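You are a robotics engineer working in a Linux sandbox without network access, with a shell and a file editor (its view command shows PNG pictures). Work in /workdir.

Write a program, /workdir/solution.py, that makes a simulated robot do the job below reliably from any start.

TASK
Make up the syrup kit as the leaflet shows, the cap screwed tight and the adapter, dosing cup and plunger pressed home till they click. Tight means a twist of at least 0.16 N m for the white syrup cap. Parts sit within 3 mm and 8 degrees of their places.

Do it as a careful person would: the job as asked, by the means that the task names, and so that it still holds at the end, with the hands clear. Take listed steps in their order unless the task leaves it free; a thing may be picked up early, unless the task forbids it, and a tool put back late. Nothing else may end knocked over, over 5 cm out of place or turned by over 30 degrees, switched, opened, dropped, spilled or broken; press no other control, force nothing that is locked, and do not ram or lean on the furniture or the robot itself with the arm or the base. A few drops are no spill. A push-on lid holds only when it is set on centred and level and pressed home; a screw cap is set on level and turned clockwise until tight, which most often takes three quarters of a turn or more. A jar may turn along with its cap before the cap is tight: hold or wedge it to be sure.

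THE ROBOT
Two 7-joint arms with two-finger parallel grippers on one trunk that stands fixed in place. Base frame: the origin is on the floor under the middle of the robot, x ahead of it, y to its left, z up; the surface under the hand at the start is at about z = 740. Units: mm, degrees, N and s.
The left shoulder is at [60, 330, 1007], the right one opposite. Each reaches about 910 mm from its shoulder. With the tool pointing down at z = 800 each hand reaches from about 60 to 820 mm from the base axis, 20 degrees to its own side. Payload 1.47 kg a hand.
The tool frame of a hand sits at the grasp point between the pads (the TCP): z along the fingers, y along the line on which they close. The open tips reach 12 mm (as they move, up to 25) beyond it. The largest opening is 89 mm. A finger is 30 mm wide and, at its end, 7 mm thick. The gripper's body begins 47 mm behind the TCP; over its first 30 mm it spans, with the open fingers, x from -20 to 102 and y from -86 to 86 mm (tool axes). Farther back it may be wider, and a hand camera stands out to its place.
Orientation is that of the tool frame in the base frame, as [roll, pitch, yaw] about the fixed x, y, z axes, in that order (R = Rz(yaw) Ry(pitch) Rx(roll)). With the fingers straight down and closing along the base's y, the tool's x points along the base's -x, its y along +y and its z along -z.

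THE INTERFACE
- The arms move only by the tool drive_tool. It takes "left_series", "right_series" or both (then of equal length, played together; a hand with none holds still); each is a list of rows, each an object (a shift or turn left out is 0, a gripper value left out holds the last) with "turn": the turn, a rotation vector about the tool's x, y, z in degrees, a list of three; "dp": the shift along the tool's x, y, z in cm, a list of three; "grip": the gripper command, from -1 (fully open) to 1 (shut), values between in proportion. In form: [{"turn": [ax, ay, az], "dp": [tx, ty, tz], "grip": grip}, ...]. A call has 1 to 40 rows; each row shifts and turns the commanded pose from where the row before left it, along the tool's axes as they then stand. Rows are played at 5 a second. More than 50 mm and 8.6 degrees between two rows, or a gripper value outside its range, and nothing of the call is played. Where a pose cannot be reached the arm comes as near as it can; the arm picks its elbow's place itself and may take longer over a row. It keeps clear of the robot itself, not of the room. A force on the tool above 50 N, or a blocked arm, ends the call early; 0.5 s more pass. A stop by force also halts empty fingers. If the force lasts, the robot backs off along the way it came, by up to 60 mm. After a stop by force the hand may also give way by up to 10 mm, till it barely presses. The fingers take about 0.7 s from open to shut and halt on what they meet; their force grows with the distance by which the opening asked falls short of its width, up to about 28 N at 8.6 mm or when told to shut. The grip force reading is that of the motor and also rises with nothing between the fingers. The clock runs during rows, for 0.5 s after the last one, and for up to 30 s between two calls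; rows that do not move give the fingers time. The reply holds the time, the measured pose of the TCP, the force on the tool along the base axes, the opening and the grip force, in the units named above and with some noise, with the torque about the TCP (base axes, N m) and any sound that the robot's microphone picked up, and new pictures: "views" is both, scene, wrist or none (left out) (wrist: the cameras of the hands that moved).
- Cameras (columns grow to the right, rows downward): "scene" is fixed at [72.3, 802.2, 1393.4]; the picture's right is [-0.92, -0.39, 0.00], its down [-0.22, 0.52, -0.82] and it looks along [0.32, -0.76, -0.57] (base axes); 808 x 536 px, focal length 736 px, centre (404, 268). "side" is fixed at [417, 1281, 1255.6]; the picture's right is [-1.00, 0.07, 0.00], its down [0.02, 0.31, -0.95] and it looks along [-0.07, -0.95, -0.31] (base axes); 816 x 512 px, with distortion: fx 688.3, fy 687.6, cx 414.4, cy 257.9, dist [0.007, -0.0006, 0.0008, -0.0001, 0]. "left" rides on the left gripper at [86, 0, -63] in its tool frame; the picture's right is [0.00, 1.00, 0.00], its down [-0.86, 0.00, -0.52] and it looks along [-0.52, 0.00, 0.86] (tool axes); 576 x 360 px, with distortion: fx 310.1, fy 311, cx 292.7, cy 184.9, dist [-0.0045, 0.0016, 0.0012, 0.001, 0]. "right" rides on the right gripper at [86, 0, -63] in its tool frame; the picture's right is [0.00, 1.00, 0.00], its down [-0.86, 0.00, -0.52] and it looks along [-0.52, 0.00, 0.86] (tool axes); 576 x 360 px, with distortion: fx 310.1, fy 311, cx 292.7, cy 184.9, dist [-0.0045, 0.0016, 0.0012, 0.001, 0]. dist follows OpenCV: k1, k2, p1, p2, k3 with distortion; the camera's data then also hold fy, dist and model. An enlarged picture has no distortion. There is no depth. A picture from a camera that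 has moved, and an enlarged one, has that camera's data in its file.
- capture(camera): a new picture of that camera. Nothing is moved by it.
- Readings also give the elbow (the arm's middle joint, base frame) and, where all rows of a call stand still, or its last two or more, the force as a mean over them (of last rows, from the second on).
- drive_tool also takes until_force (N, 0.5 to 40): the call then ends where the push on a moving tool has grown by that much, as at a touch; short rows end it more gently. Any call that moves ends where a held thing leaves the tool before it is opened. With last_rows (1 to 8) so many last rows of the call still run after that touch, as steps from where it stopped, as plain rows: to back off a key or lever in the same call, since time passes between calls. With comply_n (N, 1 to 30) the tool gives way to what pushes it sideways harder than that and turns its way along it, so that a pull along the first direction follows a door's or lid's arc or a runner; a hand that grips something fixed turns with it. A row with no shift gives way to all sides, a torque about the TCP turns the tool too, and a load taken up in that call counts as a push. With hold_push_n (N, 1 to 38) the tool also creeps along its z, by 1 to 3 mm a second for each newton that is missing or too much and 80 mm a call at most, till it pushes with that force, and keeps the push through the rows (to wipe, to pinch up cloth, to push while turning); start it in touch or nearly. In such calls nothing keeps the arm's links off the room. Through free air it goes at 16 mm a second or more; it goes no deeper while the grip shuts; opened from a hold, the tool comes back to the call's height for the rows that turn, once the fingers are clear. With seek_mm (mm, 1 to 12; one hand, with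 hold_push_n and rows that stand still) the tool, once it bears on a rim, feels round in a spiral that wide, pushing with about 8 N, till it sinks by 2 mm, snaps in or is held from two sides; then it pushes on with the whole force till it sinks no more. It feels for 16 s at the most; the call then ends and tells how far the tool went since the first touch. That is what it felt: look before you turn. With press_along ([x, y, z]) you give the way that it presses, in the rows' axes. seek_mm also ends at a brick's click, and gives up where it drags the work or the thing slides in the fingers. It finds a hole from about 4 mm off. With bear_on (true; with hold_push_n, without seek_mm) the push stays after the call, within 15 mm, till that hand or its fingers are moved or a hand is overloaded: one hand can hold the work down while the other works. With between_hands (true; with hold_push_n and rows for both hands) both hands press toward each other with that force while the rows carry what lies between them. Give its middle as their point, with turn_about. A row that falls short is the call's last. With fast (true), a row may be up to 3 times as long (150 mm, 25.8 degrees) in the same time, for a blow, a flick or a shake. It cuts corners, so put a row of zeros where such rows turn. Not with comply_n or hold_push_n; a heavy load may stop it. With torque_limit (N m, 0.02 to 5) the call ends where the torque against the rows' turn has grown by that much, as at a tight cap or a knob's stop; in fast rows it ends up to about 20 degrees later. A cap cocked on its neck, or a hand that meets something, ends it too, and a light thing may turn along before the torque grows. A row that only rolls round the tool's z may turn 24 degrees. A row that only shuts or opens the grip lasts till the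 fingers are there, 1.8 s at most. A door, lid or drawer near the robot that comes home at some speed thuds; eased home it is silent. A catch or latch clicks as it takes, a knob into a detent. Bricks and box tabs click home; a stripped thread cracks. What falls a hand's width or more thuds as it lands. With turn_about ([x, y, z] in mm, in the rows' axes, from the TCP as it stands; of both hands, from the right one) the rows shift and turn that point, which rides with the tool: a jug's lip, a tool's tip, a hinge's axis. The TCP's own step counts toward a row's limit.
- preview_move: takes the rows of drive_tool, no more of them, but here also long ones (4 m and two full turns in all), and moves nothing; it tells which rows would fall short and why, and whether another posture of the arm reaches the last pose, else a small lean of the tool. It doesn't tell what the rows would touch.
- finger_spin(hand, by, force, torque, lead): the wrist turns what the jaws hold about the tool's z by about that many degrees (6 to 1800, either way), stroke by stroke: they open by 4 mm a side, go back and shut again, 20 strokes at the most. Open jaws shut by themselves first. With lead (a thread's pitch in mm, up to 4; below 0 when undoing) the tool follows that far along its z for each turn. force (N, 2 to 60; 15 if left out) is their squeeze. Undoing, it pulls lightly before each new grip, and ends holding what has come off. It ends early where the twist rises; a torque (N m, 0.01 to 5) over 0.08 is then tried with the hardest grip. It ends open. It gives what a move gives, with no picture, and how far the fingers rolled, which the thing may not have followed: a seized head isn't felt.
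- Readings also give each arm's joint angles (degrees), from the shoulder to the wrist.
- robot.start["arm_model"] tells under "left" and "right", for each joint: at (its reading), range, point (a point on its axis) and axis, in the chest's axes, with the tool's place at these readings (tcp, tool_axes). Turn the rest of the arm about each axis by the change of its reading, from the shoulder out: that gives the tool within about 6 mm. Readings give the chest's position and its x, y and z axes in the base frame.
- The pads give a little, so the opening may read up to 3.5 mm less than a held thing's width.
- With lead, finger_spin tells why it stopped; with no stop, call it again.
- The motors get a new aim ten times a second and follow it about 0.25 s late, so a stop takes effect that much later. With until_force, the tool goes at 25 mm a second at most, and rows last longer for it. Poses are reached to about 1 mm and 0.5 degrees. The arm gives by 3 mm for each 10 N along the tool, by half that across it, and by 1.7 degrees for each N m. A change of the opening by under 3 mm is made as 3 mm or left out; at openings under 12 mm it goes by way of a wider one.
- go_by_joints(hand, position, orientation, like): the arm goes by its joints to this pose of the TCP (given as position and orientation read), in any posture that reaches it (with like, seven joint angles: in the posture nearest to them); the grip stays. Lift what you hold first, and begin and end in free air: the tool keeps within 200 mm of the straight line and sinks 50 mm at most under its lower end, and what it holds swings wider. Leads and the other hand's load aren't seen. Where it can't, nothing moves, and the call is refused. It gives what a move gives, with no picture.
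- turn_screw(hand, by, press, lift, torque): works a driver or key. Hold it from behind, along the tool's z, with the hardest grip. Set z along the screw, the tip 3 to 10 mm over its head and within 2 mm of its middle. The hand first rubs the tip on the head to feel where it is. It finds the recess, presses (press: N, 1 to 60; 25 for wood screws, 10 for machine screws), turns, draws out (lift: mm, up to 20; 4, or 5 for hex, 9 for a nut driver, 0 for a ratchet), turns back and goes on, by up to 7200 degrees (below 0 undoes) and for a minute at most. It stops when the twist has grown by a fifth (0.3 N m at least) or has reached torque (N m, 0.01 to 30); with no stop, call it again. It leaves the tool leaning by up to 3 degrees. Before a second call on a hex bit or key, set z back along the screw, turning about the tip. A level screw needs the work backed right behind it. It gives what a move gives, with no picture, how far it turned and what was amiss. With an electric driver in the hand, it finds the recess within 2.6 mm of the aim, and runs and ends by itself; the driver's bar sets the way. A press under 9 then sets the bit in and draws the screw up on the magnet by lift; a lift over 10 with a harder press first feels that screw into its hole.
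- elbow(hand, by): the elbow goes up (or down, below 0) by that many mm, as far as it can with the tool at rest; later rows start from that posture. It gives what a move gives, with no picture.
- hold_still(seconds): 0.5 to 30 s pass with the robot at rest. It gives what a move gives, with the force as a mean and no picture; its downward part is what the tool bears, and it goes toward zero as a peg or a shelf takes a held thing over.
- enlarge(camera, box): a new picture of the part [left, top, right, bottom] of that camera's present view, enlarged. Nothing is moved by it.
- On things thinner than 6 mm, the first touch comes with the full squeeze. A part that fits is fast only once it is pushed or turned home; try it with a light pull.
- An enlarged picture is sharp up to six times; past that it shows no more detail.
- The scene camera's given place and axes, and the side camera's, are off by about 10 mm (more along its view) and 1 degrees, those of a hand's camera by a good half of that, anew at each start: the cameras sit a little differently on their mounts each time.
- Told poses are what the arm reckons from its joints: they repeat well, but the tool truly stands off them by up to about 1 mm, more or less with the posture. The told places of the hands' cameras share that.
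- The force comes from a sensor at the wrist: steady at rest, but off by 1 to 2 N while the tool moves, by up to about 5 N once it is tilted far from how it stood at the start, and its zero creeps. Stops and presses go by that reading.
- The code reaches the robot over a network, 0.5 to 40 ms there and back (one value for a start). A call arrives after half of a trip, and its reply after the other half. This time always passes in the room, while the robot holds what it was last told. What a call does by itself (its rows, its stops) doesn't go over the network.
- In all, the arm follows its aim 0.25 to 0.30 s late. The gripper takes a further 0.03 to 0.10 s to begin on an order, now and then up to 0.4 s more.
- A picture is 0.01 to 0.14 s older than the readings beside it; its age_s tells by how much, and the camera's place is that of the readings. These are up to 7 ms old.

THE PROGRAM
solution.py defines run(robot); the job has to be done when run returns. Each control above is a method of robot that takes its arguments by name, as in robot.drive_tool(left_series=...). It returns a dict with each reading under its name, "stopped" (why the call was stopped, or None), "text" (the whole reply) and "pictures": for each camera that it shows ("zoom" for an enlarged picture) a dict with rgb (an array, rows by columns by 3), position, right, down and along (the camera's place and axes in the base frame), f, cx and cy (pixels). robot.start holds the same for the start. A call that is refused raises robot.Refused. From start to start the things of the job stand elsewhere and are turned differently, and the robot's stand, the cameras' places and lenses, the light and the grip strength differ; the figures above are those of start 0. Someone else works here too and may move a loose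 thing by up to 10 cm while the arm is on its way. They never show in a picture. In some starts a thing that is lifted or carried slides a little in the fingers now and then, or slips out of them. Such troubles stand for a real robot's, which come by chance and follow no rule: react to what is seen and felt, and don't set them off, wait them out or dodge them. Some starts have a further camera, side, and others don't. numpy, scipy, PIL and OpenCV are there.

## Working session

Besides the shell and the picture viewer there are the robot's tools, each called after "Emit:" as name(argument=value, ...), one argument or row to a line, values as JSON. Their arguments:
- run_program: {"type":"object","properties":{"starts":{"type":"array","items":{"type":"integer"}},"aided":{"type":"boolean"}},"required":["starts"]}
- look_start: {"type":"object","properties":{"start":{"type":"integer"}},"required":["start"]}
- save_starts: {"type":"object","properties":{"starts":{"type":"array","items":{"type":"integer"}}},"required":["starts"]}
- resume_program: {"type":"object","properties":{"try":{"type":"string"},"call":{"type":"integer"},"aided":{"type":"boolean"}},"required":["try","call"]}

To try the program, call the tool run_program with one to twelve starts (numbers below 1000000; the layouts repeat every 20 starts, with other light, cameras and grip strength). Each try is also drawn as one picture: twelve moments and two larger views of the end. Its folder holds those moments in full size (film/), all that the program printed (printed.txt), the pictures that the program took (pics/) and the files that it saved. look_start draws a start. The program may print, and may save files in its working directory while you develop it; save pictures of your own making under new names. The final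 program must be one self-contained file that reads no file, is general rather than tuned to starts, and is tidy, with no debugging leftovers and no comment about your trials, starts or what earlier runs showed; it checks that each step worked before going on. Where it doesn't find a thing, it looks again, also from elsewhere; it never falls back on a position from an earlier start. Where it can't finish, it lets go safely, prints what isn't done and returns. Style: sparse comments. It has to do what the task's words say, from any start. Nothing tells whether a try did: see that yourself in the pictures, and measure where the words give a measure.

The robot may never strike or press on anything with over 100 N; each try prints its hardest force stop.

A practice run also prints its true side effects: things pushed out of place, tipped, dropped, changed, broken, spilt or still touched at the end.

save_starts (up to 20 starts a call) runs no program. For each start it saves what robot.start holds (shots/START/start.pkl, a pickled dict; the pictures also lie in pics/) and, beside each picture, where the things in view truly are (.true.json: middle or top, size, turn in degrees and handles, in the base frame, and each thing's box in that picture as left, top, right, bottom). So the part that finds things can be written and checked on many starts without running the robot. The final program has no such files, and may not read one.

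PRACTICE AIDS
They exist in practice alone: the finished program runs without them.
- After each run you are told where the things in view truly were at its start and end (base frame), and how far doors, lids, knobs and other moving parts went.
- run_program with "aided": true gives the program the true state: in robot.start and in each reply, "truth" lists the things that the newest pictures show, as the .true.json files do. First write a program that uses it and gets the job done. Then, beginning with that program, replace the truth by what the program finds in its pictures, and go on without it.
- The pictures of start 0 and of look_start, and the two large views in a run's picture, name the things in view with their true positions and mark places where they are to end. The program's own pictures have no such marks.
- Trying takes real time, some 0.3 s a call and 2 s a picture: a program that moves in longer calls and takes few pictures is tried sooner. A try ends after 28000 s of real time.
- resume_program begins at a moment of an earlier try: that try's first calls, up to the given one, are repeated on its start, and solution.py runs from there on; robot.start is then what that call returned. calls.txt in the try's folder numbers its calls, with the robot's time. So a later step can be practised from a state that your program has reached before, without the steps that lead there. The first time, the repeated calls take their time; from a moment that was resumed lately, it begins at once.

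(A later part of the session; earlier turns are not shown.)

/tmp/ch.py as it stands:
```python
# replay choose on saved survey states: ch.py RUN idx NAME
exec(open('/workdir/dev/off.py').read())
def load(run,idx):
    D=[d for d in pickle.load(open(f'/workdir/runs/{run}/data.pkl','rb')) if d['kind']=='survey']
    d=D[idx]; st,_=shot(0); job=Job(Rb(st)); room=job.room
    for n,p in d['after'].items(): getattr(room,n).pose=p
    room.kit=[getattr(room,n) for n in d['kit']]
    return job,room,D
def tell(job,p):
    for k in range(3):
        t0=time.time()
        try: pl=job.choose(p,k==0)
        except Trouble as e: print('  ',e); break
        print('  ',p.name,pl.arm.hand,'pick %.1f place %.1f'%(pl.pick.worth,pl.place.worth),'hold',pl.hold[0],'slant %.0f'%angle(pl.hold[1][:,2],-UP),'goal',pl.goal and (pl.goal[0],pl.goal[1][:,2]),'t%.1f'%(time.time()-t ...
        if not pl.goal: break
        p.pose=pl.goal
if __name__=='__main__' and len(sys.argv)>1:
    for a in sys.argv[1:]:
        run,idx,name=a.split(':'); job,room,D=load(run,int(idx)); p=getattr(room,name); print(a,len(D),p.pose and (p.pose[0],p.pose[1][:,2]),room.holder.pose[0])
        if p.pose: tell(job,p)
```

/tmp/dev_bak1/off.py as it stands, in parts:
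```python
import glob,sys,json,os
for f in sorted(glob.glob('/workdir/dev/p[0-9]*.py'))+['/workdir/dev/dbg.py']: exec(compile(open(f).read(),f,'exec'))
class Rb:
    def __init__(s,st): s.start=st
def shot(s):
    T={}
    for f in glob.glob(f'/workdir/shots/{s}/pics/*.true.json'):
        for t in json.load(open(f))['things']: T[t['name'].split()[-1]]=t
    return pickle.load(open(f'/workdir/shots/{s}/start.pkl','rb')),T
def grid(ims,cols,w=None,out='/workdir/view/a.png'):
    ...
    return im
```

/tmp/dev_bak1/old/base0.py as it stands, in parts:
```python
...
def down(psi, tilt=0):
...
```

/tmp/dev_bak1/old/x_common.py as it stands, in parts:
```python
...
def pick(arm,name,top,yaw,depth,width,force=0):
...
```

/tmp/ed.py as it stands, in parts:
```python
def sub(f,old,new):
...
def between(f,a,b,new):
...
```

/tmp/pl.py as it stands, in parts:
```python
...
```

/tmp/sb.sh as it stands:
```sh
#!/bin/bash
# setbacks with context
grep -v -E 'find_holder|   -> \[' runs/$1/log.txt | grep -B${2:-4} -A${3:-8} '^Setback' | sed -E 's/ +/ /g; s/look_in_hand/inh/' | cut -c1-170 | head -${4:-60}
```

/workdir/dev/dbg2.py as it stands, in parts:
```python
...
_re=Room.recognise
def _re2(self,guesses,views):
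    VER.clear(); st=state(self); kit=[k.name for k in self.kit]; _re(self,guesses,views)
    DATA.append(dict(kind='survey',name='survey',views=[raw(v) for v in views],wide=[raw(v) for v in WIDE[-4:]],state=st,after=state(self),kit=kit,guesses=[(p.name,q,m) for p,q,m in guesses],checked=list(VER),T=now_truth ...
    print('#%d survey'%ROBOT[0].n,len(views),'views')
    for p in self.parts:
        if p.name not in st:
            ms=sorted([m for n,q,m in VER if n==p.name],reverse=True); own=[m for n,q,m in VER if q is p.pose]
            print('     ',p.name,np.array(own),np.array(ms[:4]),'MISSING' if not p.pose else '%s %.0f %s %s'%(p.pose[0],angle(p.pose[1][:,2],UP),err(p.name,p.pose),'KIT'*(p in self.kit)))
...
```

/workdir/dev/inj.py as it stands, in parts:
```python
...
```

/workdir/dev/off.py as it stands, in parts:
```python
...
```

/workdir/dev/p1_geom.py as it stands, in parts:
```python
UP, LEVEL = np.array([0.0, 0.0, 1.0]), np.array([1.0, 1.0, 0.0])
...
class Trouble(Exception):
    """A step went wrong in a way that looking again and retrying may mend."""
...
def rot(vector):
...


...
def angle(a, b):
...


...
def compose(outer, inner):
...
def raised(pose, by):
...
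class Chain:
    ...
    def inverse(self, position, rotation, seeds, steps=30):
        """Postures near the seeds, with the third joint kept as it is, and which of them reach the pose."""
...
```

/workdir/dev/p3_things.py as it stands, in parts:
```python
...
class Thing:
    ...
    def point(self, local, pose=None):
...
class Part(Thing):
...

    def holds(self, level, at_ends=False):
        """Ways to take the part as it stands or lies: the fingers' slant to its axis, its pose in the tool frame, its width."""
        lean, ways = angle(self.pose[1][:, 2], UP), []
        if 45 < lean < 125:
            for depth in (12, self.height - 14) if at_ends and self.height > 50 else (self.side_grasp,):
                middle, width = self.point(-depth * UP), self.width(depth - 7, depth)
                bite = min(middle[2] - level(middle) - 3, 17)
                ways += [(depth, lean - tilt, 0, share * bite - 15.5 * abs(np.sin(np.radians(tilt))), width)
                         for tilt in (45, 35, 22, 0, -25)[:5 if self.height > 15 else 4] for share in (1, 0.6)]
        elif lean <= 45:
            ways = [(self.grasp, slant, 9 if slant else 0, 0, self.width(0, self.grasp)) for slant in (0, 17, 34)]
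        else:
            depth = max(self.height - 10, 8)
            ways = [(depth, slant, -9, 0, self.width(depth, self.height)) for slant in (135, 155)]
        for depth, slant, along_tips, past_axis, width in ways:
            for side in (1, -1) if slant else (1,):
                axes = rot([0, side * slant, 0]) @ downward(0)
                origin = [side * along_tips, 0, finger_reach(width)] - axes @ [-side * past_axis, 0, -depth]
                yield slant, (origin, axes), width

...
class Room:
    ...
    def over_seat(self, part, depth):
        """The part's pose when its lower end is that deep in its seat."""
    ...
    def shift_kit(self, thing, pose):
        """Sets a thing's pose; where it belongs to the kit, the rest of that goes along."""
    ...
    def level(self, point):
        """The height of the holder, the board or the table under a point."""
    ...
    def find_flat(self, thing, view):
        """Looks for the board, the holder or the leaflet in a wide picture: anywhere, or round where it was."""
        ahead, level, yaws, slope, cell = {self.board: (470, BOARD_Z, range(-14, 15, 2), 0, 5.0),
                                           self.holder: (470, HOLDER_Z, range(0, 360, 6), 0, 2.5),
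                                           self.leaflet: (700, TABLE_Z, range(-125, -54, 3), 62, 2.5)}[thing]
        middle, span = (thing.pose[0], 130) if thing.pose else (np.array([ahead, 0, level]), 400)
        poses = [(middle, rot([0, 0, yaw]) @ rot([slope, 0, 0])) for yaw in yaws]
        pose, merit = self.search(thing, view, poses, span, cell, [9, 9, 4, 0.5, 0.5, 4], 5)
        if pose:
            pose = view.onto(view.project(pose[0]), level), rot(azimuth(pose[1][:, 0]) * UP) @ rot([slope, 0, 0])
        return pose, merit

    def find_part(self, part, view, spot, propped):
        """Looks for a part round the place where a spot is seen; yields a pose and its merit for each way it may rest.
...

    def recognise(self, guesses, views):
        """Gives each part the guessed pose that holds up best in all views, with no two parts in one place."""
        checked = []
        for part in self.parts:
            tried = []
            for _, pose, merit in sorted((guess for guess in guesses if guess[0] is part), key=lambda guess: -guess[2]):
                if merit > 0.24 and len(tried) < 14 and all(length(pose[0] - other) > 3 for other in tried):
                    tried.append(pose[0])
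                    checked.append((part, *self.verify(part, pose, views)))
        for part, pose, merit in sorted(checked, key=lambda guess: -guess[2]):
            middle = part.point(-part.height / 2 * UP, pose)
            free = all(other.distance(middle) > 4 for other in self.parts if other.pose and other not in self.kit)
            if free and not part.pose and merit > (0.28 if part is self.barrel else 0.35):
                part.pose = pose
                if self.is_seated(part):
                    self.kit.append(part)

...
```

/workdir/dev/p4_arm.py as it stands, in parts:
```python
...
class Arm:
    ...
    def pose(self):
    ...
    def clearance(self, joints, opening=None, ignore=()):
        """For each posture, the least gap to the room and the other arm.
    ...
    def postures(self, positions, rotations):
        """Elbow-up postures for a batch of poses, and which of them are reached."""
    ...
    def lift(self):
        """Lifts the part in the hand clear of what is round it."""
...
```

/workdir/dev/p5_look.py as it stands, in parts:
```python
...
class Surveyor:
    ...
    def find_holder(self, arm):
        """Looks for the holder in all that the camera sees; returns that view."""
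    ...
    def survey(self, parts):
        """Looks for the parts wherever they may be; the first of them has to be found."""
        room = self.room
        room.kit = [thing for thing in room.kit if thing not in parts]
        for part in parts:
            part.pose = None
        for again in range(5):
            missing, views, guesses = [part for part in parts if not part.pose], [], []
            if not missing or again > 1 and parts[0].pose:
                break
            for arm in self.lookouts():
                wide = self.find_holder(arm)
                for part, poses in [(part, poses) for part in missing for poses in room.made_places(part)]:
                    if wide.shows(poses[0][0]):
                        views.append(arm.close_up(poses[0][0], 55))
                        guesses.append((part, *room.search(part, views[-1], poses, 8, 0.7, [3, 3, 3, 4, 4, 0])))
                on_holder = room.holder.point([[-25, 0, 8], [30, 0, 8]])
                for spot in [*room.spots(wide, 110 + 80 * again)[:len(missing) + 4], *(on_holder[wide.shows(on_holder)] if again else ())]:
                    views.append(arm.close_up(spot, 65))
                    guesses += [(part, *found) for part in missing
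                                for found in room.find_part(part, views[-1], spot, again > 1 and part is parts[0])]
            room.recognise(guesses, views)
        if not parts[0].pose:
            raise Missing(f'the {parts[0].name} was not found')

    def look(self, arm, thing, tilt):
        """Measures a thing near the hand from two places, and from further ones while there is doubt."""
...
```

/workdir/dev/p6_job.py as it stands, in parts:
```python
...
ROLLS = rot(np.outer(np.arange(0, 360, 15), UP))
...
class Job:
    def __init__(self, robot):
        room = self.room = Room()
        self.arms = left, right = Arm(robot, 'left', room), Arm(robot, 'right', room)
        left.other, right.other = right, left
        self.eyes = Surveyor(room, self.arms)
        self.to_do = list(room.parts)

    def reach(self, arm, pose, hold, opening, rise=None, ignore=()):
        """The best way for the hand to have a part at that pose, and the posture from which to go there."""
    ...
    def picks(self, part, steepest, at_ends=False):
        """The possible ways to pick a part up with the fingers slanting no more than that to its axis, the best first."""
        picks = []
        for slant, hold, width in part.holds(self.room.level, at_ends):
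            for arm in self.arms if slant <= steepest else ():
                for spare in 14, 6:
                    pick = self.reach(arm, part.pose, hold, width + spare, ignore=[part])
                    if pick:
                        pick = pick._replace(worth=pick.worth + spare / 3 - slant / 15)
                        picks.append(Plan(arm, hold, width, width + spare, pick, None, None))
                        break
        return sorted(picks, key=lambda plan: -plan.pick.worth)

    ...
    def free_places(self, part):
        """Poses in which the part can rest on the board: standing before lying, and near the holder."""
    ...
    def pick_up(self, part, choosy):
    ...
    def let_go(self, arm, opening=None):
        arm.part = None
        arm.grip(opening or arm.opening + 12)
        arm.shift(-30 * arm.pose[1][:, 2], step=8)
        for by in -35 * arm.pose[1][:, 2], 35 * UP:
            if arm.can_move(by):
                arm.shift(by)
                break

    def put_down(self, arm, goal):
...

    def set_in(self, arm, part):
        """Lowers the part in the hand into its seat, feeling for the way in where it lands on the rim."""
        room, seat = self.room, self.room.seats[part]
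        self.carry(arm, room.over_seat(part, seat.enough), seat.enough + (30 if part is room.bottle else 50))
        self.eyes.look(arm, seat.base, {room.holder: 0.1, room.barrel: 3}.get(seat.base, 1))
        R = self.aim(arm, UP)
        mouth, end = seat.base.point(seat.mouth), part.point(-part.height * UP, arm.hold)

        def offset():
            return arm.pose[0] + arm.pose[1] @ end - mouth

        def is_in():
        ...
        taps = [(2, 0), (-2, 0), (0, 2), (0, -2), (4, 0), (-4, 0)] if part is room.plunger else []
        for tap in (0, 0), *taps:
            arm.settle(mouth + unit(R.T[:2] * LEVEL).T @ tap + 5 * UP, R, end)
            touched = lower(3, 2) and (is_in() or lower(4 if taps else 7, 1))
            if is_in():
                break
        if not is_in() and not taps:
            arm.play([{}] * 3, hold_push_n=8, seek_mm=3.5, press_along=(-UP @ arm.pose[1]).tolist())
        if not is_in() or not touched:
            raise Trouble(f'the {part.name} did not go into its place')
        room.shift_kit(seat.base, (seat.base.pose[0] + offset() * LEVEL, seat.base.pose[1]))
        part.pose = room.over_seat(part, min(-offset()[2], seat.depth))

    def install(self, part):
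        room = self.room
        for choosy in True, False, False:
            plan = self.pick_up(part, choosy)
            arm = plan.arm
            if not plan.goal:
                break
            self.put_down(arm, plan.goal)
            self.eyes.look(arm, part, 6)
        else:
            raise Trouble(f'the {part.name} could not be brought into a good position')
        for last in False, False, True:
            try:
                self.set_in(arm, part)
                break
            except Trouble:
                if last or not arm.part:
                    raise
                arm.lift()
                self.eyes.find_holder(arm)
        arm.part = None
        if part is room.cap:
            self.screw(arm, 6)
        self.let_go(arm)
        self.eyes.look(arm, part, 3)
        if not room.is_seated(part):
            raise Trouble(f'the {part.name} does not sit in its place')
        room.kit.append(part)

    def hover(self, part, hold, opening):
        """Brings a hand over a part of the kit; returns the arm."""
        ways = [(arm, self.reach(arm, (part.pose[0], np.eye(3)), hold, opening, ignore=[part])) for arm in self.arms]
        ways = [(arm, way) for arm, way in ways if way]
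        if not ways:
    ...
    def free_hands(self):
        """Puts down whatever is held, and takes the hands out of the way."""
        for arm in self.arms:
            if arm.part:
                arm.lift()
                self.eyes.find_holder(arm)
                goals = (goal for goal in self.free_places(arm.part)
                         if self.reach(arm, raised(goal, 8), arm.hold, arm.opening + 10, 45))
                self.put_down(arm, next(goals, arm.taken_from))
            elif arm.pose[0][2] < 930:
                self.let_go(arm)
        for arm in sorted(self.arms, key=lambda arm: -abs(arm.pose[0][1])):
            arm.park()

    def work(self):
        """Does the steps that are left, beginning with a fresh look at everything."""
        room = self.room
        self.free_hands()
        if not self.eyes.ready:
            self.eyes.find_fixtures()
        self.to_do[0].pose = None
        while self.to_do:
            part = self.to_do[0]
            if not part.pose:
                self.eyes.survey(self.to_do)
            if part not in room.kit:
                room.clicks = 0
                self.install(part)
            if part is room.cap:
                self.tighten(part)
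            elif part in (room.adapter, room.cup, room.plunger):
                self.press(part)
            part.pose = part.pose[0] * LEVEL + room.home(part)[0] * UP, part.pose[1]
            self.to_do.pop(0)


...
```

View /workdir/view/a.png

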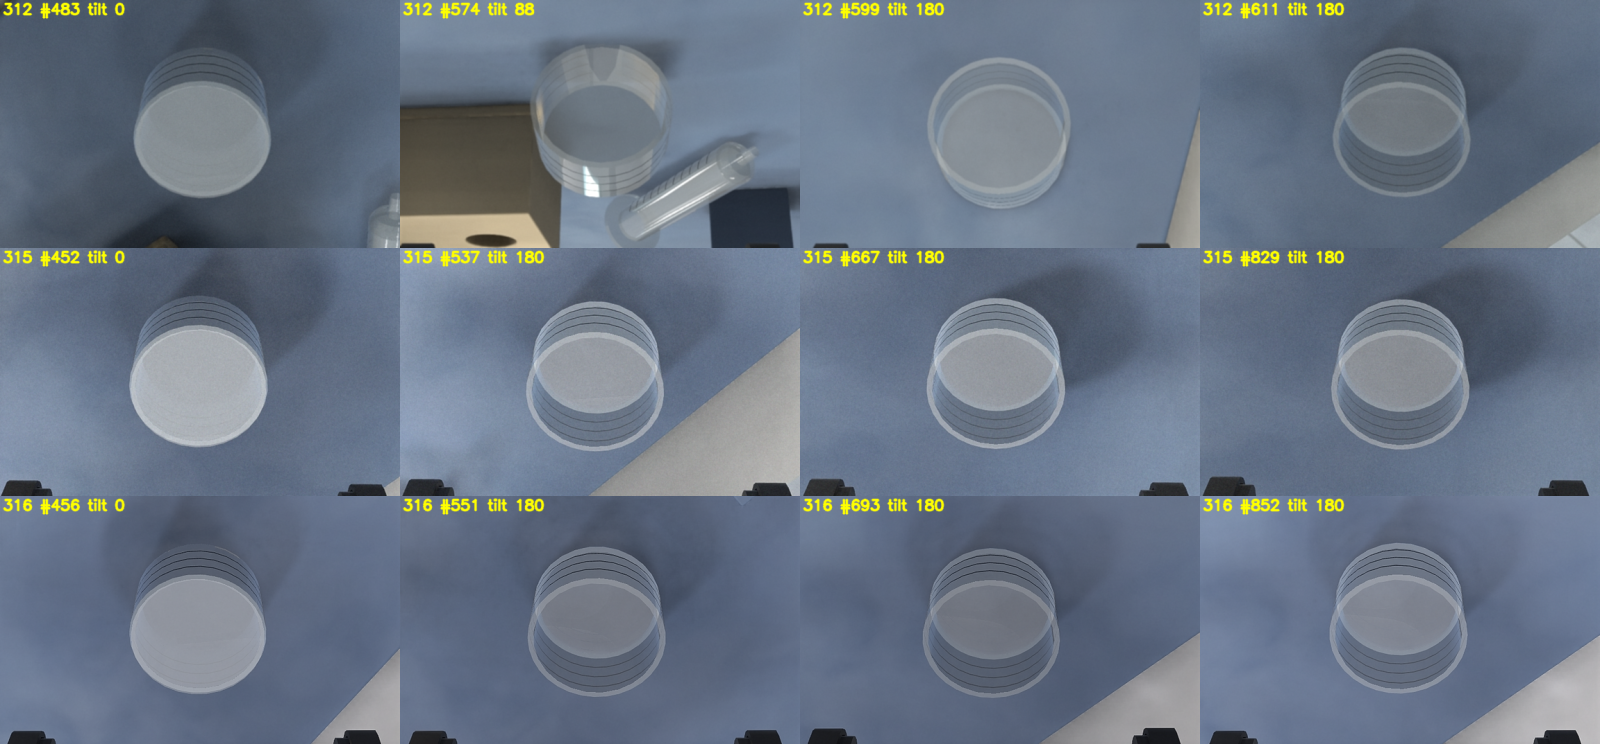

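```bash
cd /workdir; for f in runs/04[234]_start*/log.txt; do awk -v F=${f:5:12} '/^INJECT/{n=$2;k=0} n!="" && $1==n && /\[/ && k<2 {print F,$0;k++; if($0!~/MISSING/)k=9}' $f; done | sed -E 's/ +/ /g' | grep -v plunger | cut -c1-140; grep -h Setback runs/044_start313/log.txt; /tmp/sb.sh 044_start313 6 1 24 | sed -n 8,24p
```

```text
042_start300 barrel [] [0.21 0.2 0.18 0.17] MISSING
042_start300 barrel [0.53] [0.53 0.21 0.19 0.18] [458.25 41.73 792.42] 90 err [-0.09 -0.14 0.42] 0.5 
042_start301 bottle [0.4] [0.4 0.4 0.2 0.19] [542.27 -67.82 767.41] 90 err [93.16 6.46 -0.59] 179.7 
042_start302 cap [0.64] [0.64 0.46 0.29 0.28] [524.27 -63. 768.07] 0 err [ 1.27 -0. 0.07] 0.1 
042_start303 cap [0.65] [0.65 0.47 0.31 0.27] [533.31 97.45 768.06] 0 err [0.31 0.45 0.06] 0.2 
042_start304 barrel [] [0.18 0.15 0.15 0.14] MISSING
042_start304 barrel [0.49] [0.49 0.38 0.3 0.11] [480.24 -90.31 790.47] 90 err [ 0.95 -0.77 -0.53] 0.4 
042_start306 bottle [0.58] [0.58 0.58 0.14 0.1 ] [540.56 -0.26 842.18] 0 err [-0.44 0.74 0.18] 0.2 
042_start307 cup [0.53] [0.53 0.41 0.24 0.22] [472.68 -39.34 768.22] 0 err [-1.32 -0.34 -1.78] 0.1 
043_start300 barrel [0.51] [0.51 0.49 0.13 0.12] [ 563.37 -181.63 753.41] 91 err [ 1.2 -0.53 -1.59] 1.5 
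043_start301 bottle [0.41] [0.41 0.41 0.2 0.17] [542.03 -66.11 767.84] 90 err [92.92 6.17 -0.16] 179.7 
043_start302 cap [0.64] [0.64 0.64 0.47 0.44] [524.12 -61.43 768.06] 0 err [ 1.12 -0.43 0.06] 0.2 
043_start304 barrel [0.48] [0.48 0.46 0.14 0.13] [ 450.56 -154.48 760.05] 85 err [-0.64 -1.5 -1.26] 2.0 
043_start305 barrel [0.44] [0.44 0.42 0.42 0.2 ] [ 545.61 -225.03 760.84] 85 err [58.72 -6.97 -0.48] 102.0 
043_start306 bottle [0.59] [0.59 0.58 0.58 0.1 ] [540.98 -1.16 842.17] 0 err [-0.02 0.84 0.17] 0.2 
044_start308 bottle [] [0.11 0.09 0.05 0.04] MISSING
044_start308 bottle [0.63] [0.63 0.58 0.23 0.22] [468.88 117.72 877.94] 0 err [-0.12 0.72 -0.06] 0.2 
044_start309 bottle [] [0.07 0. 0. 0. ] MISSING
044_start309 bottle [0.67] [0.67 0.67 0.18 0.16] [523.76 12.46 878.07] 0 err [ 0.76 -0.54 0.07] 0.1 
044_start309 cup [0.52] [0.52 0.34 0.27 0.25] [507.8 -87.87 768.32] 0 err [-0.2 0.13 -1.68] 0.1 
044_start310 bottle [0.65] [0.65 0.64 0.18 0.14] [ 358.19 -131.47 842.03] 0 err [ 0.19 -0.47 0.03] 0.1 
044_start310 cap [0.63] [0.63 0.62 0.48 0.48] [471.27 -72.77 768.03] 0 err [0.27 0.23 0.03] 0.2 
044_start311 bottle [0.68] [0.68 0.19 0.15 0.11] [555.1 -38.51 842.14] 0 err [ 0.1 -0.51 0.14] 0.3 
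044_start311 adapter [0.42] [0.42 0.3 0.22] [416.96 -31.06 759.72] 72 err [ 3.28 11.67 -0.29] 143.8 
044_start312 bottle [0.41] [0.41 0.4 0.37] [283.16 72.64 764.9 ] 90 err [ 1.04 0.92 -3.1 ] 0.2 
044_start312 cup [0.4] [0.4 0.37 0.27 0.18] [513.72 -38.65 765.41] 92 err [-0.14 0.07 -0.98] 4.7 
044_start313 bottle [0.65] [0.65 0.22 0.13 0.07] [503.02 82.9 841.96] 0 err [ 0.02 -0.1 -0.04] 0.3 
044_start313 cap [0.66] [0.66 0.46 0.37 0.29] [539.5 68.69 767.99] 0 err [ 0.5 -0.31 -0.01] 0.1 
044_start314 bottle [0.37] [0.37 0.2 0. 0. ] [482.33 15.82 766.65] 90 err [-0.04 0.42 -1.35] 0.6 
044_start315 bottle [0.62] [0.62 0.61 0.17 0.11] [511.11 96. 842.05] 0 err [ 0.11 -0. 0.05] 0.2 
044_start315 cup [0.53] [0.53 0.37 0.3 0.26] [423.8 18.43 768.21] 0 err [-0.2 -1.57 20.21] 180.0 
044_start316 bottle [0.65] [0.65 0.15 0.1 0.09] [372.52 102.6 842.17] 0 err [-0.48 0.6 0.17] 0.0 
044_start316 cup [0.63] [0.63 0.43 0.31 0.3 ] [327.96 -16.92 768.19] 0 err [-0.04 0.08 20.19] 179.9 
044_start317 bottle [0.69] [0.69 0.65 0.15 0. ] [473.22 -70.7 845.3 ] 0 err [ 0.22 -1.7 -0.7 ] 0.4 KIT
044_start317 adapter [0.88] [0.88 0.19 0.17] [367.02 -82.98 760.55] 0 err [ 0.02 -0.98 0.05] 0.0 
Setback: the bottle slipped out of the fingers
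Setback: the adapter has moved
Setback: the cap slipped out of the fingers
#160 free_hands
--
 #269 inh l bottle sup 0.65 [0.64 0.65] moved [ 0.1 -0.26 -0.04] 0.3 err [0.62 0.44 0.11] 0.3
 l drive t 372.0 [484.2, 17.4, 855.2] F [0.2, 0.7, -0.3] Tz -0.02 w 24.3 stop 21 (left): FORCE
 #283 look l bottle sup 0.72 [0.82 0.84] moved [-0.42 0.47 -0.33] 0.3 err [ 0.14 0.23 -0.31] 0.3
#283 pick_up adapter 
 #292 look l adapter sup 0.86 [0.93 0.9 ] moved [-0.09 0.16 -0.49] 0.6 err [ 0.67 0.66 -0.35] 0.6
 #297 inh l adapter sup 0.11 [0.1 0.11] moved [0. 0. 0.] 0.0 err [ -3.53 -83.24 -0.15] 0.0
Setback: the adapter has moved
#297 free_hands
--
 l drive t 543.1 [484.8, 18.0, 871.2] F [-0.9, 0.8, 24.1] Tz -0.01 w 0.0 heard: snap
#437 pick_up cap 
 #445 look l cap sup 0.76 [0.73 0.39] moved [-0.57 -1.02 1.51] 0.7 err [-0.3 0.88 0.12] 0.3
 #449 inh l cap sup 0.83 [0.83 0.83] moved [0.02 0.06 0.22] 0.3 err [-0.19 0.81 0.2 ] 0.3
#451 set_in left cap
INJECT cap 0.49 [538.3 66. 841.2]
```

```bash
cd /workdir; cat > /tmp/e1.py <<'EOF'
exec(open('/tmp/ed.py').read())
between('p3_things.py','        lean, ways = angle','        elif lean <= 45:','''        lean, ways = angle(self.pose[1][:, 2], UP), []
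        if 45 < lean < 125:
            usual = [(self.side_grasp, tilt) for tilt in (45, 35, 22, 0, -25)[:5 if self.height > 15 else 4]]
            for depth, tilt in [(2, 0), (self.height - 12, 0)] if at_ends else usual:
                middle, width = self.point(-depth * UP), self.width(depth - 7, depth + 15)
                bite = min(middle[2] - level(middle) - 3, 17)
                ways += [(depth, lean - tilt, 0, share * bite - 15.5 * abs(np.sin(np.radians(tilt))), width) for share in (1, 0.6)]
''')
sub('p3_things.py','''    def recognise(self, guesses, views):
        """Gives each part the guessed pose that holds up best in all views, with no two parts in one place."""
''','''    def recognise(self, guesses, views, elusive):
        """Gives each part the guessed pose that holds up best in all views, with no two parts in one place.

        Less is asked of the faint barrel, and of a part that has been elusive.
        """
''')
sub('p3_things.py',"merit > (0.28 if part is self.barrel else 0.35)","merit > (0.28 if part in (self.barrel, elusive) else 0.35)")
sub('p5_look.py','''            if not missing or again > 1 and parts[0].pose:
                break
''','''            elusive = parts[0] if again > 1 else None
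            if not missing or elusive and elusive.pose:
                break
''')
sub('p5_look.py','''                    guesses += [(part, *found) for part in missing
                                for found in room.find_part(part, views[-1], spot, again > 1 and part is parts[0])]
            room.recognise(guesses, views)
''','''                    guesses += [(part, *found) for part in missing for found in room.find_part(part, views[-1], spot, part is elusive)]
            room.recognise(guesses, views, elusive)
''')
sub('dbg2.py',"def _re2(self,guesses,views):","def _re2(self,guesses,views,*a):")
sub('dbg2.py',"_re(self,guesses,views)","_re(self,guesses,views,*a)")
sub('p6_job.py',"""        self.to_do = list(room.parts)
""","""        self.to_do, self.attempts = list(room.parts), 0
""")
sub('p6_job.py','''        """The possible ways to pick a part up with the fingers slanting no more than that to its axis, the best first."""
        picks = []
''','''        """The possible ways to pick a part up with the fingers slanting no more than that to its axis, the best first.

        After repeated setbacks the ranking is shaken up, so that other ways get their turn.
        """
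        picks, shake = [], 2 * max(self.attempts - 2, 0)
''')
sub('p6_job.py',"worth=pick.worth + spare / 3 - slant / 15)","worth=pick.worth + spare / 3 - slant / 15 + arm.chance.normal(0, shake))")
sub('p6_job.py','''        room = self.room
        self.free_hands()
''','''        room = self.room
        self.attempts += 1
        self.free_hands()
''')
sub('p6_job.py','''            self.to_do.pop(0)
''','''            self.to_do, self.attempts = self.to_do[1:], 1
''')
between('p6_job.py','    def set_in(self, arm, part):','        room, seat','''    def set_aside(self, arm):
        goals = (goal for goal in self.free_places(arm.part) if self.reach(arm, raised(goal, 8), arm.hold, arm.opening + 10, 45))
        self.put_down(arm, next(goals, arm.taken_from))

    def set_in(self, arm, part):
        """Lowers the part in the hand into its seat, feeling for the way in where it lands on the rim; returns whether it is in."""
''')
between('p6_job.py','        if not is_in() or not touched:','        arm.part = None\n        if part is room.cap:','''        if not is_in() or not touched:
            return False
        room.shift_kit(seat.base, (seat.base.pose[0] + offset() * LEVEL, seat.base.pose[1]))
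        part.pose = room.over_seat(part, min(-offset()[2], seat.depth))
        return True

    def insert(self, arm, part):
        """Makes up to three tries at setting the part in; returns whether one worked."""
        for last in False, False, True:
            try:
                if self.set_in(arm, part):
                    return True
            except Trouble:
                if last or not arm.part:
                    raise
            arm.lift()
            self.eyes.find_holder(arm)
        return False

    def install(self, part):
        room = self.room
        for turn in range(7):
            plan = self.pick_up(part, choosy=turn == 0)
            arm = plan.arm
            if plan.goal:
                self.put_down(arm, plan.goal)
            elif self.insert(arm, part):
                break
            elif part in (room.cap, room.cup):
                # Their two ends look alike, so one that does not go on is taken to be upside down.
                self.set_aside(arm)
                part.pose = compose(part.pose, (-part.height * UP, rot([180, 0, 0])))
            else:
                raise Trouble(f'the {part.name} did not go into its place')
            self.eyes.look(arm, part, 6)
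        else:
            raise Trouble(f'the {part.name} could not be brought into a good position')
''')
between('p6_job.py','''                goals = (goal for goal in self.free_places(arm.part)
''','            elif arm.pose[0][2] < 930:','''                self.set_aside(arm)
''')
EOF
python3 /tmp/e1.py; sed -i 's/room.recognise(\[(getattr(room,n),q,m) for n,q,m in d\[.guesses.\]\],views)/room.recognise([(getattr(room,n),q,m) for n,q,m in d["guesses"]],views,None)/' /tmp/rv.py; python3 /tmp/ch.py 044_start314:1:bottle 044_start314:2:bottle 042_start300:2:barrel 044_start312:2:cup
cat > /tmp/t3.py <<'EOF'
import sys; sys.argv=sys.argv[:1]
exec(open('/tmp/ch.py').read())
for run in '044_start312','044_start315','044_start316':
  for name in 'cup','cap':
    job,room,D=load(run,-1); p=getattr(room,name)
    if name=='cap': room.cup.pose=None; room.kit=room.kit[:3]
    g=next(job.free_places(p)); p.pose=compose(g,(-p.height*UP,rot([180,0,0]))); print(run,name,p.pose[0]); tell(job,p)
EOF
python3 /tmp/t3.py
```

```text
044_start314:1:bottle 14 (array([482.33,  15.82, 766.65]), array([ 0.23, -0.97,  0.01])) [521.27 115.58 783.24]
   there is no way to take the bottle
044_start314:2:bottle 14 (array([482.28,  15.6 , 766.16]), array([ 0.24, -0.97,  0.01])) [521.24 115.32 783.15]
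   there is no way to take the bottle
042_start300:2:barrel 27 (array([458.25,  41.73, 792.42]), array([0.79, 0.61, 0.  ])) [421.64  49.55 783.78]
   barrel left pick 4.3 place 14.6 hold [-30.34   0.    42.75] slant 115 goal (array([291.27, 183.47, 761.41]), array([-1.  ,  0.  ,  0.09])) t10.3
   barrel right pick 3.9 place 11.5 hold [-29.69   0.     5.91] slant 50 goal None t2.2
044_start312:2:cup 14 (array([513.72, -38.65, 765.41]), array([ 0.98, -0.19, -0.04])) [462.26  42.75 784.44]
   cup right pick 9.0 place 3.1 hold [ 8.42  0.   18.86] slant 57 goal (array([322.89,  49.12, 768.19]), array([0., 0., 1.])) t2.7
   cup left pick 22.1 place 16.0 hold [ 0.    0.   15.26] slant 0 goal None t0.1
044_start312 cup [364.99  92.15 747.92]
   cup left pick 1.5 place 6.3 hold [-16.28   0.    31.54] slant 135 goal (array([357.  , 137.1 , 765.93]), array([-1.,  0.,  0.])) t1.3
   cup right pick 7.4 place 15.4 hold [ 8.49  0.   18.6 ] slant 45 goal (array([364.99,  92.15, 768.22]), array([0., 0., 1.])) t2.7
   cup left pick 22.1 place 16.0 hold [ 0.    0.   15.26] slant 0 goal None t0.1
044_start312 cap [364.99  92.15 747.92]
   cap left pick 1.0 place 4.6 hold [-16.07   0.    31.64] slant 135 goal (array([357.15, 137.1 , 763.83]), array([-1.,  0.,  0.])) t1.2
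   cap right pick 7.1 place 14.9 hold [ 9.38  0.   19.8 ] slant 45 goal (array([364.99,  92.15, 767.92]), array([0., 0., 1.])) t2.6
   cap left pick 21.2 place 17.4 hold [ 0.    0.   12.57] slant 0 goal None t0.1
044_start315 cup [598.81 141.71 748.34]
   cup left pick 9.9 place 0.3 hold [-16.28   0.    31.54] slant 135 goal (array([553.53, 195.31, 766.3 ]), array([-0.5 ,  0.87,  0.  ])) t4.3
   cup left pick 9.1 place 15.5 hold [ 8.33  0.   18.45] slant 45 goal (array([598.81, 141.71, 768.64]), array([0., 0., 1.])) t3.1
   cup left pick 22.1 place 16.0 hold [ 0.    0.   15.26] slant 0 goal None t0.1
044_start315 cap [598.81 141.71 748.34]
   cap right pick 2.2 place -2.9 hold [-16.07   0.    31.64] slant 135 goal (array([593.81, 150.37, 764.24]), array([-0.5 ,  0.87,  0.  ])) t3.3
   cap left pick 8.4 place 15.1 hold [ 9.2   0.   19.63] slant 45 goal (array([598.81, 141.71, 768.34]), array([0., 0., 1.])) t3.2
   cap left pick 21.3 place 16.8 hold [ 0.    0.   12.57] slant 0 goal None t0.1
044_start316 cup [293.43  39.4  748.35]
   cup left pick -0.8 place 12.8 hold [-16.28   0.    31.54] slant 135 goal (array([370.21, 170.05, 766.42]), array([-1.,  0.,  0.])) t1.4
   cup right pick 8.4 place 12.2 hold [ 8.28  0.   18.4 ] slant 45 goal (array([293.43,  39.4 , 768.65]), array([0., 0., 1.])) t2.5
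   cup left pick 22.1 place 16.0 hold [ 0.    0.   15.26] slant 0 goal None t0.1
044_start316 cap [293.43  39.4  748.35]
   cap left pick -1.3 place 11.0 hold [-16.07   0.    31.64] slant 135 goal (array([370.36, 170.05, 764.32]), array([-1.,  0.,  0.])) t1.4
   cap right pick 7.9 place 11.7 hold [ 9.17  0.   19.59] slant 45 goal (array([293.43,  39.4 , 768.35]), array([0., 0., 1.])) t2.4
   cap left pick 21.2 place 17.3 hold [ 0.    0.   12.57] slant 0 goal None t0.1
```

```bash
cd /workdir; cat > /tmp/t1.py <<'EOF'
import sys; sys.argv=sys.argv[:1]
exec(open('/tmp/ch.py').read())
job,room,D=load('044_start314',1); p=room.bottle
def why(arm,pose,hold,opening,rise=None,ignore=()):
    R = pose[1] @ ROLLS @ hold[1].T
    R = R[R[:, 2, 2] < -0.35]
    if not len(R): return '-'
    positions = pose[0] - R @ hold[0]
    near, reached = arm.postures(positions, R)
    far, too = arm.chain.inverse(positions + (rise * UP if rise else -65 * R[:, :, 2]), R, near)
    gap, rm = arm.clearance(near, opening, ignore), arm.clearance(far, opening, ignore)
    ok=reached&too
    return '%.0f,%.0f'%max(zip(gap[ok],rm[ok])) if ok.any() else ''
for d in range(2,90,8):
    p.side_grasp=d; o=[]
    for slant,hold,w in p.holds(room.level):
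        o.append(why(job.arms[1],p.pose,hold,w+6,None,[p]).split(',')[0].rjust(4))
    print(d,'%.0f'%w,*o)
EOF
python3 /tmp/t1.py
```

```text
2 25   -5   -5   -1   -1   -5   -5   -1   -1  -10  -10   -5   -5   -9  -10   -6   -6   -5   -5   -1   -1
10 35   -4   -4   -1   -1   -4   -4   -1   -1   -5   -5   -2   -2   -4   -4   -3   -3   -2   -2    1    1
18 40   -2   -2    0    0   -1   -1    1    1   -2   -2    2    2    4    4    4    4   -2   -2    2    2
26 40   -1   -1    4    4    0    0    3    3    2    2    2    2    0    0   -0   -0   -4   -4   -2   -3
34 40   -3   -3   -3   -3   -4   -4   -5   -3   -5   -5   -2   -3   -6   -6   -5   -6   -7   -7   -5   -5
42 40   -6   -6   -7   -7   -5   -5   -4   -3   -6   -6   -2   -4   -8   -9   -4   -6   -6   -7   -3   -5
50 40   -8   -8   -7   -7   -8   -8   -4   -4   -6  -10   -3   -6   -8   -9   -5   -6   -6   -7   -2   -5
58 40  -10  -10  -11  -11   -8   -7   -5   -5   -7  -10   -4   -6   -7   -9   -4   -6   -6   -7   -2   -5
66 40  -12  -12   -8   -8   -7   -7   -4   -4   -7   -7   -4   -6   -7   -8   -4   -6   -5   -5   -2   -4
74 40   -7   -7   -5   -5   -6   -6   -2   -2   -6   -6   -2   -4   -7   -7   -3   -5   -4   -4   -2   -2
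82 40   -6   -6   -4   -3   -6   -6   -2   -2   -5   -5   -2   -2   -5   -5   -3   -4   -2   -2   -1   -1
```

```bash
cd /workdir; cat > /tmp/e1.py <<'EOF'
exec(open('/tmp/ed.py').read())
between('p3_things.py','    def holds(self, level, at_ends','        elif lean <= 45:','''    def holds(self, level, anywhere=False):
        """Ways to take the part as it stands or lies: the fingers' slant to its axis, its pose in the tool frame, its width."""
        lean, ways = angle(self.pose[1][:, 2], UP), []
        if 45 < lean < 125:
            for depth in np.arange(2, self.height - 8, 8) if anywhere else [self.side_grasp]:
                middle, width = self.point(-depth * UP), self.width(depth - 9, depth + 9)
                bite = min(middle[2] - level(middle) - 3, 17)
                ways += [(depth, lean - tilt, 0, share * bite - 15.5 * abs(np.sin(np.radians(tilt))), width)
                         for tilt in (45, 35, 22, 0, -25)[:5 if self.height > 15 else 4] for share in (1, 0.6)
                         if abs(self.width(depth - 15 - tilt / 4, depth + 15 - tilt / 4) - width) < 1]
''')
s=open('/workdir/dev/p6_job.py').read().replace('at_ends','anywhere'); open('/workdir/dev/p6_job.py','w').write(s)
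EOF
python3 /tmp/e1.py;  python3 /tmp/ch.py 044_start314:1:bottle 044_start314:2:bottle 042_start300:2:barrel 044_start312:2:cup; python3 /tmp/pl.py | cut -c1-110 | head -8
cat >> dev/inj.py <<'EOF'
_inst=Job.install; FLIP=[]
def _inst2(self,part):
    if part.name in FLIP:
        FLIP.remove(part.name); print('INJECT flip',part.name)
        part.pose=compose(part.pose,(-part.height*UP,rot([180,0,0])))
    _inst(self,part)
Job.install=_inst2
EOF
dev/mk.sh dev/dbg.py dev/dbg2.py dev/inj.py
```

```text
044_start314:1:bottle 14 (array([482.33,  15.82, 766.65]), array([ 0.23, -0.97,  0.01])) [521.27 115.58 783.24]
   bottle left pick 5.2 place 16.3 hold [20.96  0.    8.48] slant 55 goal (array([560.46, -62.95, 840.43]), array([0., 0., 1.])) t31.8
   bottle left pick 21.2 place 17.4 hold [0.   0.   8.89] slant 0 goal None t0.7
044_start314:2:bottle 14 (array([482.28,  15.6 , 766.16]), array([ 0.24, -0.97,  0.01])) [521.24 115.32 783.15]
   bottle left pick 5.3 place 16.3 hold [21.1   0.    8.68] slant 54 goal (array([560.46, -62.95, 840.43]), array([0., 0., 1.])) t31.4
   bottle left pick 21.2 place 17.4 hold [0.   0.   8.89] slant 0 goal None t0.7
042_start300:2:barrel 27 (array([458.25,  41.73, 792.42]), array([0.79, 0.61, 0.  ])) [421.64  49.55 783.78]
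   barrel left pick 4.3 place 14.6 hold [-30.34   0.    42.75] slant 115 goal (array([291.27, 183.47, 761.41]), array([-1.  ,  0.  ,  0.09])) t10.2
   barrel right pick 3.9 place 11.5 hold [-29.69   0.     5.91] slant 50 goal None t2.1
044_start312:2:cup 14 (array([513.72, -38.65, 765.41]), array([ 0.98, -0.19, -0.04])) [462.26  42.75 784.44]
   cup right pick 9.0 place 3.1 hold [ 8.42  0.   18.86] slant 57 goal (array([322.89,  49.12, 768.19]), array([0., 0., 1.])) t2.9
   cup left pick 22.1 place 16.0 hold [ 0.    0.   15.26] slant 0 goal None t0.1
0 | bot l22/17 | ada l21/14 | cap l21/17 | cup r18/15 | bar r5/16 b-50 o29 | plu r22/17 | t3.4
1 | bot r22/17 | ada r20/14 | cap r21/17 | cup r22/16 | bar r4/15R b93 o29 | plu r22/17 | t12.4
2 | bot r22/17 | ada l21/11 | cap r21/17 | cup r22/16 | bar r13/9 b-63 o29 | plu r22/17 | t4.1
3 | bot l22/17 | ada l21/14 | cap l21/17 | cup r22/16 | bar l4/2R b-118 o29 | plu r22/17 | t6.4
4 | bot l22/17 | ada r21/14 | cap l21/17 | cup r22/16 | bar r6/15 b-50 o29 | plu r22/17 | t3.5
5 | bot r22/17 | ada l16/14 | cap l21/17 | cup l22/16 | bar r2/15 b-50 o29 | plu r22/17 | t5.3
6 | bot r22/17 | ada r21/14 | cap r21/17 | cup r22/16 | bar r7/12 b44 o29 | plu r22/17 | t3.2
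7 | bot l21/17 | ada l19/17R b17 o38 | cap l18/17 | cup l20/16 | bar l9/11 b63 o29 | plu l22/17 | t4.9
```

Emit:
run_program(
  starts=[312,314,315,316],
  aided=true,
)

```text
start 312: the program ran to its end; ended at 1439 s after 1135 calls; force stops 0; side effects: none; picture: runs/045_start312/film.png
truly, at the start (base frame, mm): beige kit holder middle [451.0, 43.0, 766.0], turned -93.0 degrees; brown syrup bottle middle [351.0, 102.0, 795.0], turned -47.0 degrees; oral syringe barrel middle [423.0, -48.0, 758.0], turned -134.0 degrees; teal neck adapter middle [441.0, 234.0, 754.0], turned -175.0 degrees; white syrup cap middle [376.0, 208.0, 758.0], turned -53.0 degrees; clear dosing cup middle [509.0, -56.0, 759.0], turned 81.0 degrees; purple plunger middle [373.0, -128.0, 788.0], turned -93.0 degrees; syrup work board middle [421.0, 45.0, 757.0], turned -93.0 degrees; syrup leaflet middle [744.0, 62.0, 873.0], turned -87.0 degrees
truly, at the end (base frame, mm): beige kit holder middle [459.0, 43.0, 766.0], turned -98.0 degrees; brown syrup bottle middle [463.0, 65.0, 799.0], turned 165.0 degrees; oral syringe barrel middle [454.0, 9.0, 790.0], turned -119.0 degrees; teal neck adapter middle [463.0, 65.0, 841.0], turned -3.0 degrees; white syrup cap middle [463.0, 65.0, 841.0], turned -49.0 degrees; clear dosing cup middle [463.0, 65.0, 842.0], turned -41.0 degrees; purple plunger middle [454.0, 9.0, 803.0], turned -78.0 degrees
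Setback: the bottle slipped out of the fingers
Setback: the cup slipped out of the fingers
Setback: the cup slipped out of the fingers
The kit is made up.

start 314: the program ran to its end; ended at 1849 s after 1652 calls; force stops 0; side effects: none; picture: runs/045_start314/film.png
truly, at the start (base frame, mm): beige kit holder middle [521.0, 116.0, 766.0], turned -87.0 degrees; brown syrup bottle middle [362.0, 126.0, 795.0], turned 58.0 degrees; oral syringe barrel middle [582.0, 71.0, 758.0], turned -146.0 degrees; teal neck adapter middle [584.0, 272.0, 754.0], turned -51.0 degrees; white syrup cap middle [471.0, 256.0, 758.0], turned 115.0 degrees; clear dosing cup middle [452.0, 152.0, 759.0], turned 76.0 degrees; purple plunger middle [459.0, -63.0, 788.0], turned -87.0 degrees; syrup work board middle [491.0, 114.0, 757.0], turned -87.0 degrees
truly, at the end (base frame, mm): beige kit holder middle [525.0, 115.0, 766.0], turned -90.0 degrees; brown syrup bottle middle [526.0, 136.0, 799.0], turned -172.0 degrees; oral syringe barrel middle [525.0, 81.0, 790.0], turned -179.0 degrees; teal neck adapter middle [526.0, 136.0, 841.0], turned -97.0 degrees; white syrup cap middle [526.0, 136.0, 841.0], turned 149.0 degrees; clear dosing cup middle [526.0, 136.0, 842.0], turned 34.0 degrees; purple plunger middle [525.0, 81.0, 803.0], turned -61.0 degrees
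Setback: the bottle slipped out of the fingers
Setback: the bottle slipped out of the fingers
Setback: the bottle slipped out of the fingers
Setback: the bottle slipped out of the fingers
Setback: the bottle is not where it was
Setback: the cap slipped out of the fingers
The kit is made up.

start 315: the program ran to its end; ended at 1314 s after 1051 calls; force stops 0; side effects: none; picture: runs/045_start315/film.png
truly, at the start (base frame, mm): beige kit holder middle [570.0, 7.0, 766.0], turned -90.0 degrees; brown syrup bottle middle [430.0, 167.0, 795.0], turned 74.0 degrees; oral syringe barrel middle [453.0, 112.0, 758.0], turned -50.0 degrees; teal neck adapter middle [578.0, 106.0, 754.0], turned -128.0 degrees; white syrup cap middle [579.0, -89.0, 758.0], turned 59.0 degrees; clear dosing cup middle [467.0, -24.0, 759.0], turned -137.0 degrees; purple plunger middle [501.0, -169.0, 788.0], turned -90.0 degrees; syrup work board middle [540.0, 7.0, 757.0], turned -90.0 degrees
truly, at the end (base frame, mm): beige kit holder middle [573.0, 7.0, 766.0], turned -94.0 degrees; brown syrup bottle middle [576.0, 29.0, 799.0], turned -167.0 degrees; oral syringe barrel middle [570.0, -28.0, 790.0], turned -108.0 degrees; teal neck adapter middle [576.0, 29.0, 841.0], turned -116.0 degrees; white syrup cap middle [576.0, 29.0, 841.0], turned -37.0 degrees; clear dosing cup middle [576.0, 29.0, 842.0], turned 124.0 degrees; purple plunger middle [569.0, -28.0, 803.0], turned -75.0 degrees
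Setback: the bottle slipped out of the fingers
Setback: the bottle slipped out of the fingers
Setback: the cup slipped out of the fingers
The kit is made up.

start 316: the program ran to its end; ended at 2598 s after 2179 calls; force stops 0; side effects: none; picture: runs/045_start316/film.png
truly, at the start (base frame, mm): beige kit holder middle [422.0, 32.0, 766.0], turned -93.0 degrees; brown syrup bottle middle [322.0, 148.0, 795.0], turned 130.0 degrees; oral syringe barrel middle [388.0, -88.0, 758.0], turned 165.0 degrees; teal neck adapter middle [499.0, 54.0, 754.0], turned 122.0 degrees; white syrup cap middle [501.0, 200.0, 758.0], turned -147.0 degrees; clear dosing cup middle [301.0, 5.0, 759.0], turned -40.0 degrees; purple plunger middle [343.0, -139.0, 788.0], turned -93.0 degrees; syrup work board middle [392.0, 34.0, 757.0], turned -93.0 degrees; syrup leaflet middle [720.0, -92.0, 873.0], turned -103.0 degrees
truly, at the end (base frame, mm): beige kit holder middle [426.0, 31.0, 766.0], turned -95.0 degrees; brown syrup bottle middle [429.0, 52.0, 799.0], turned 103.0 degrees; oral syringe barrel middle [423.0, -3.0, 790.0], turned -165.0 degrees; teal neck adapter middle [429.0, 52.0, 841.0], turned 56.0 degrees; white syrup cap middle [429.0, 52.0, 841.0], turned -9.0 degrees; clear dosing cup middle [429.0, 52.0, 842.0], turned 146.0 degrees; purple plunger middle [423.0, -3.0, 803.0], turned -78.0 degrees
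Setback: the bottle slipped out of the fingers
Setback: the cup slipped out of the fingers
Setback: the cup could not be brought into a good position
Setback: the cup could not be brought into a good position
Setback: the cup could not be brought into a good position
Setback: the cup is not where it was
The kit is made up.
```

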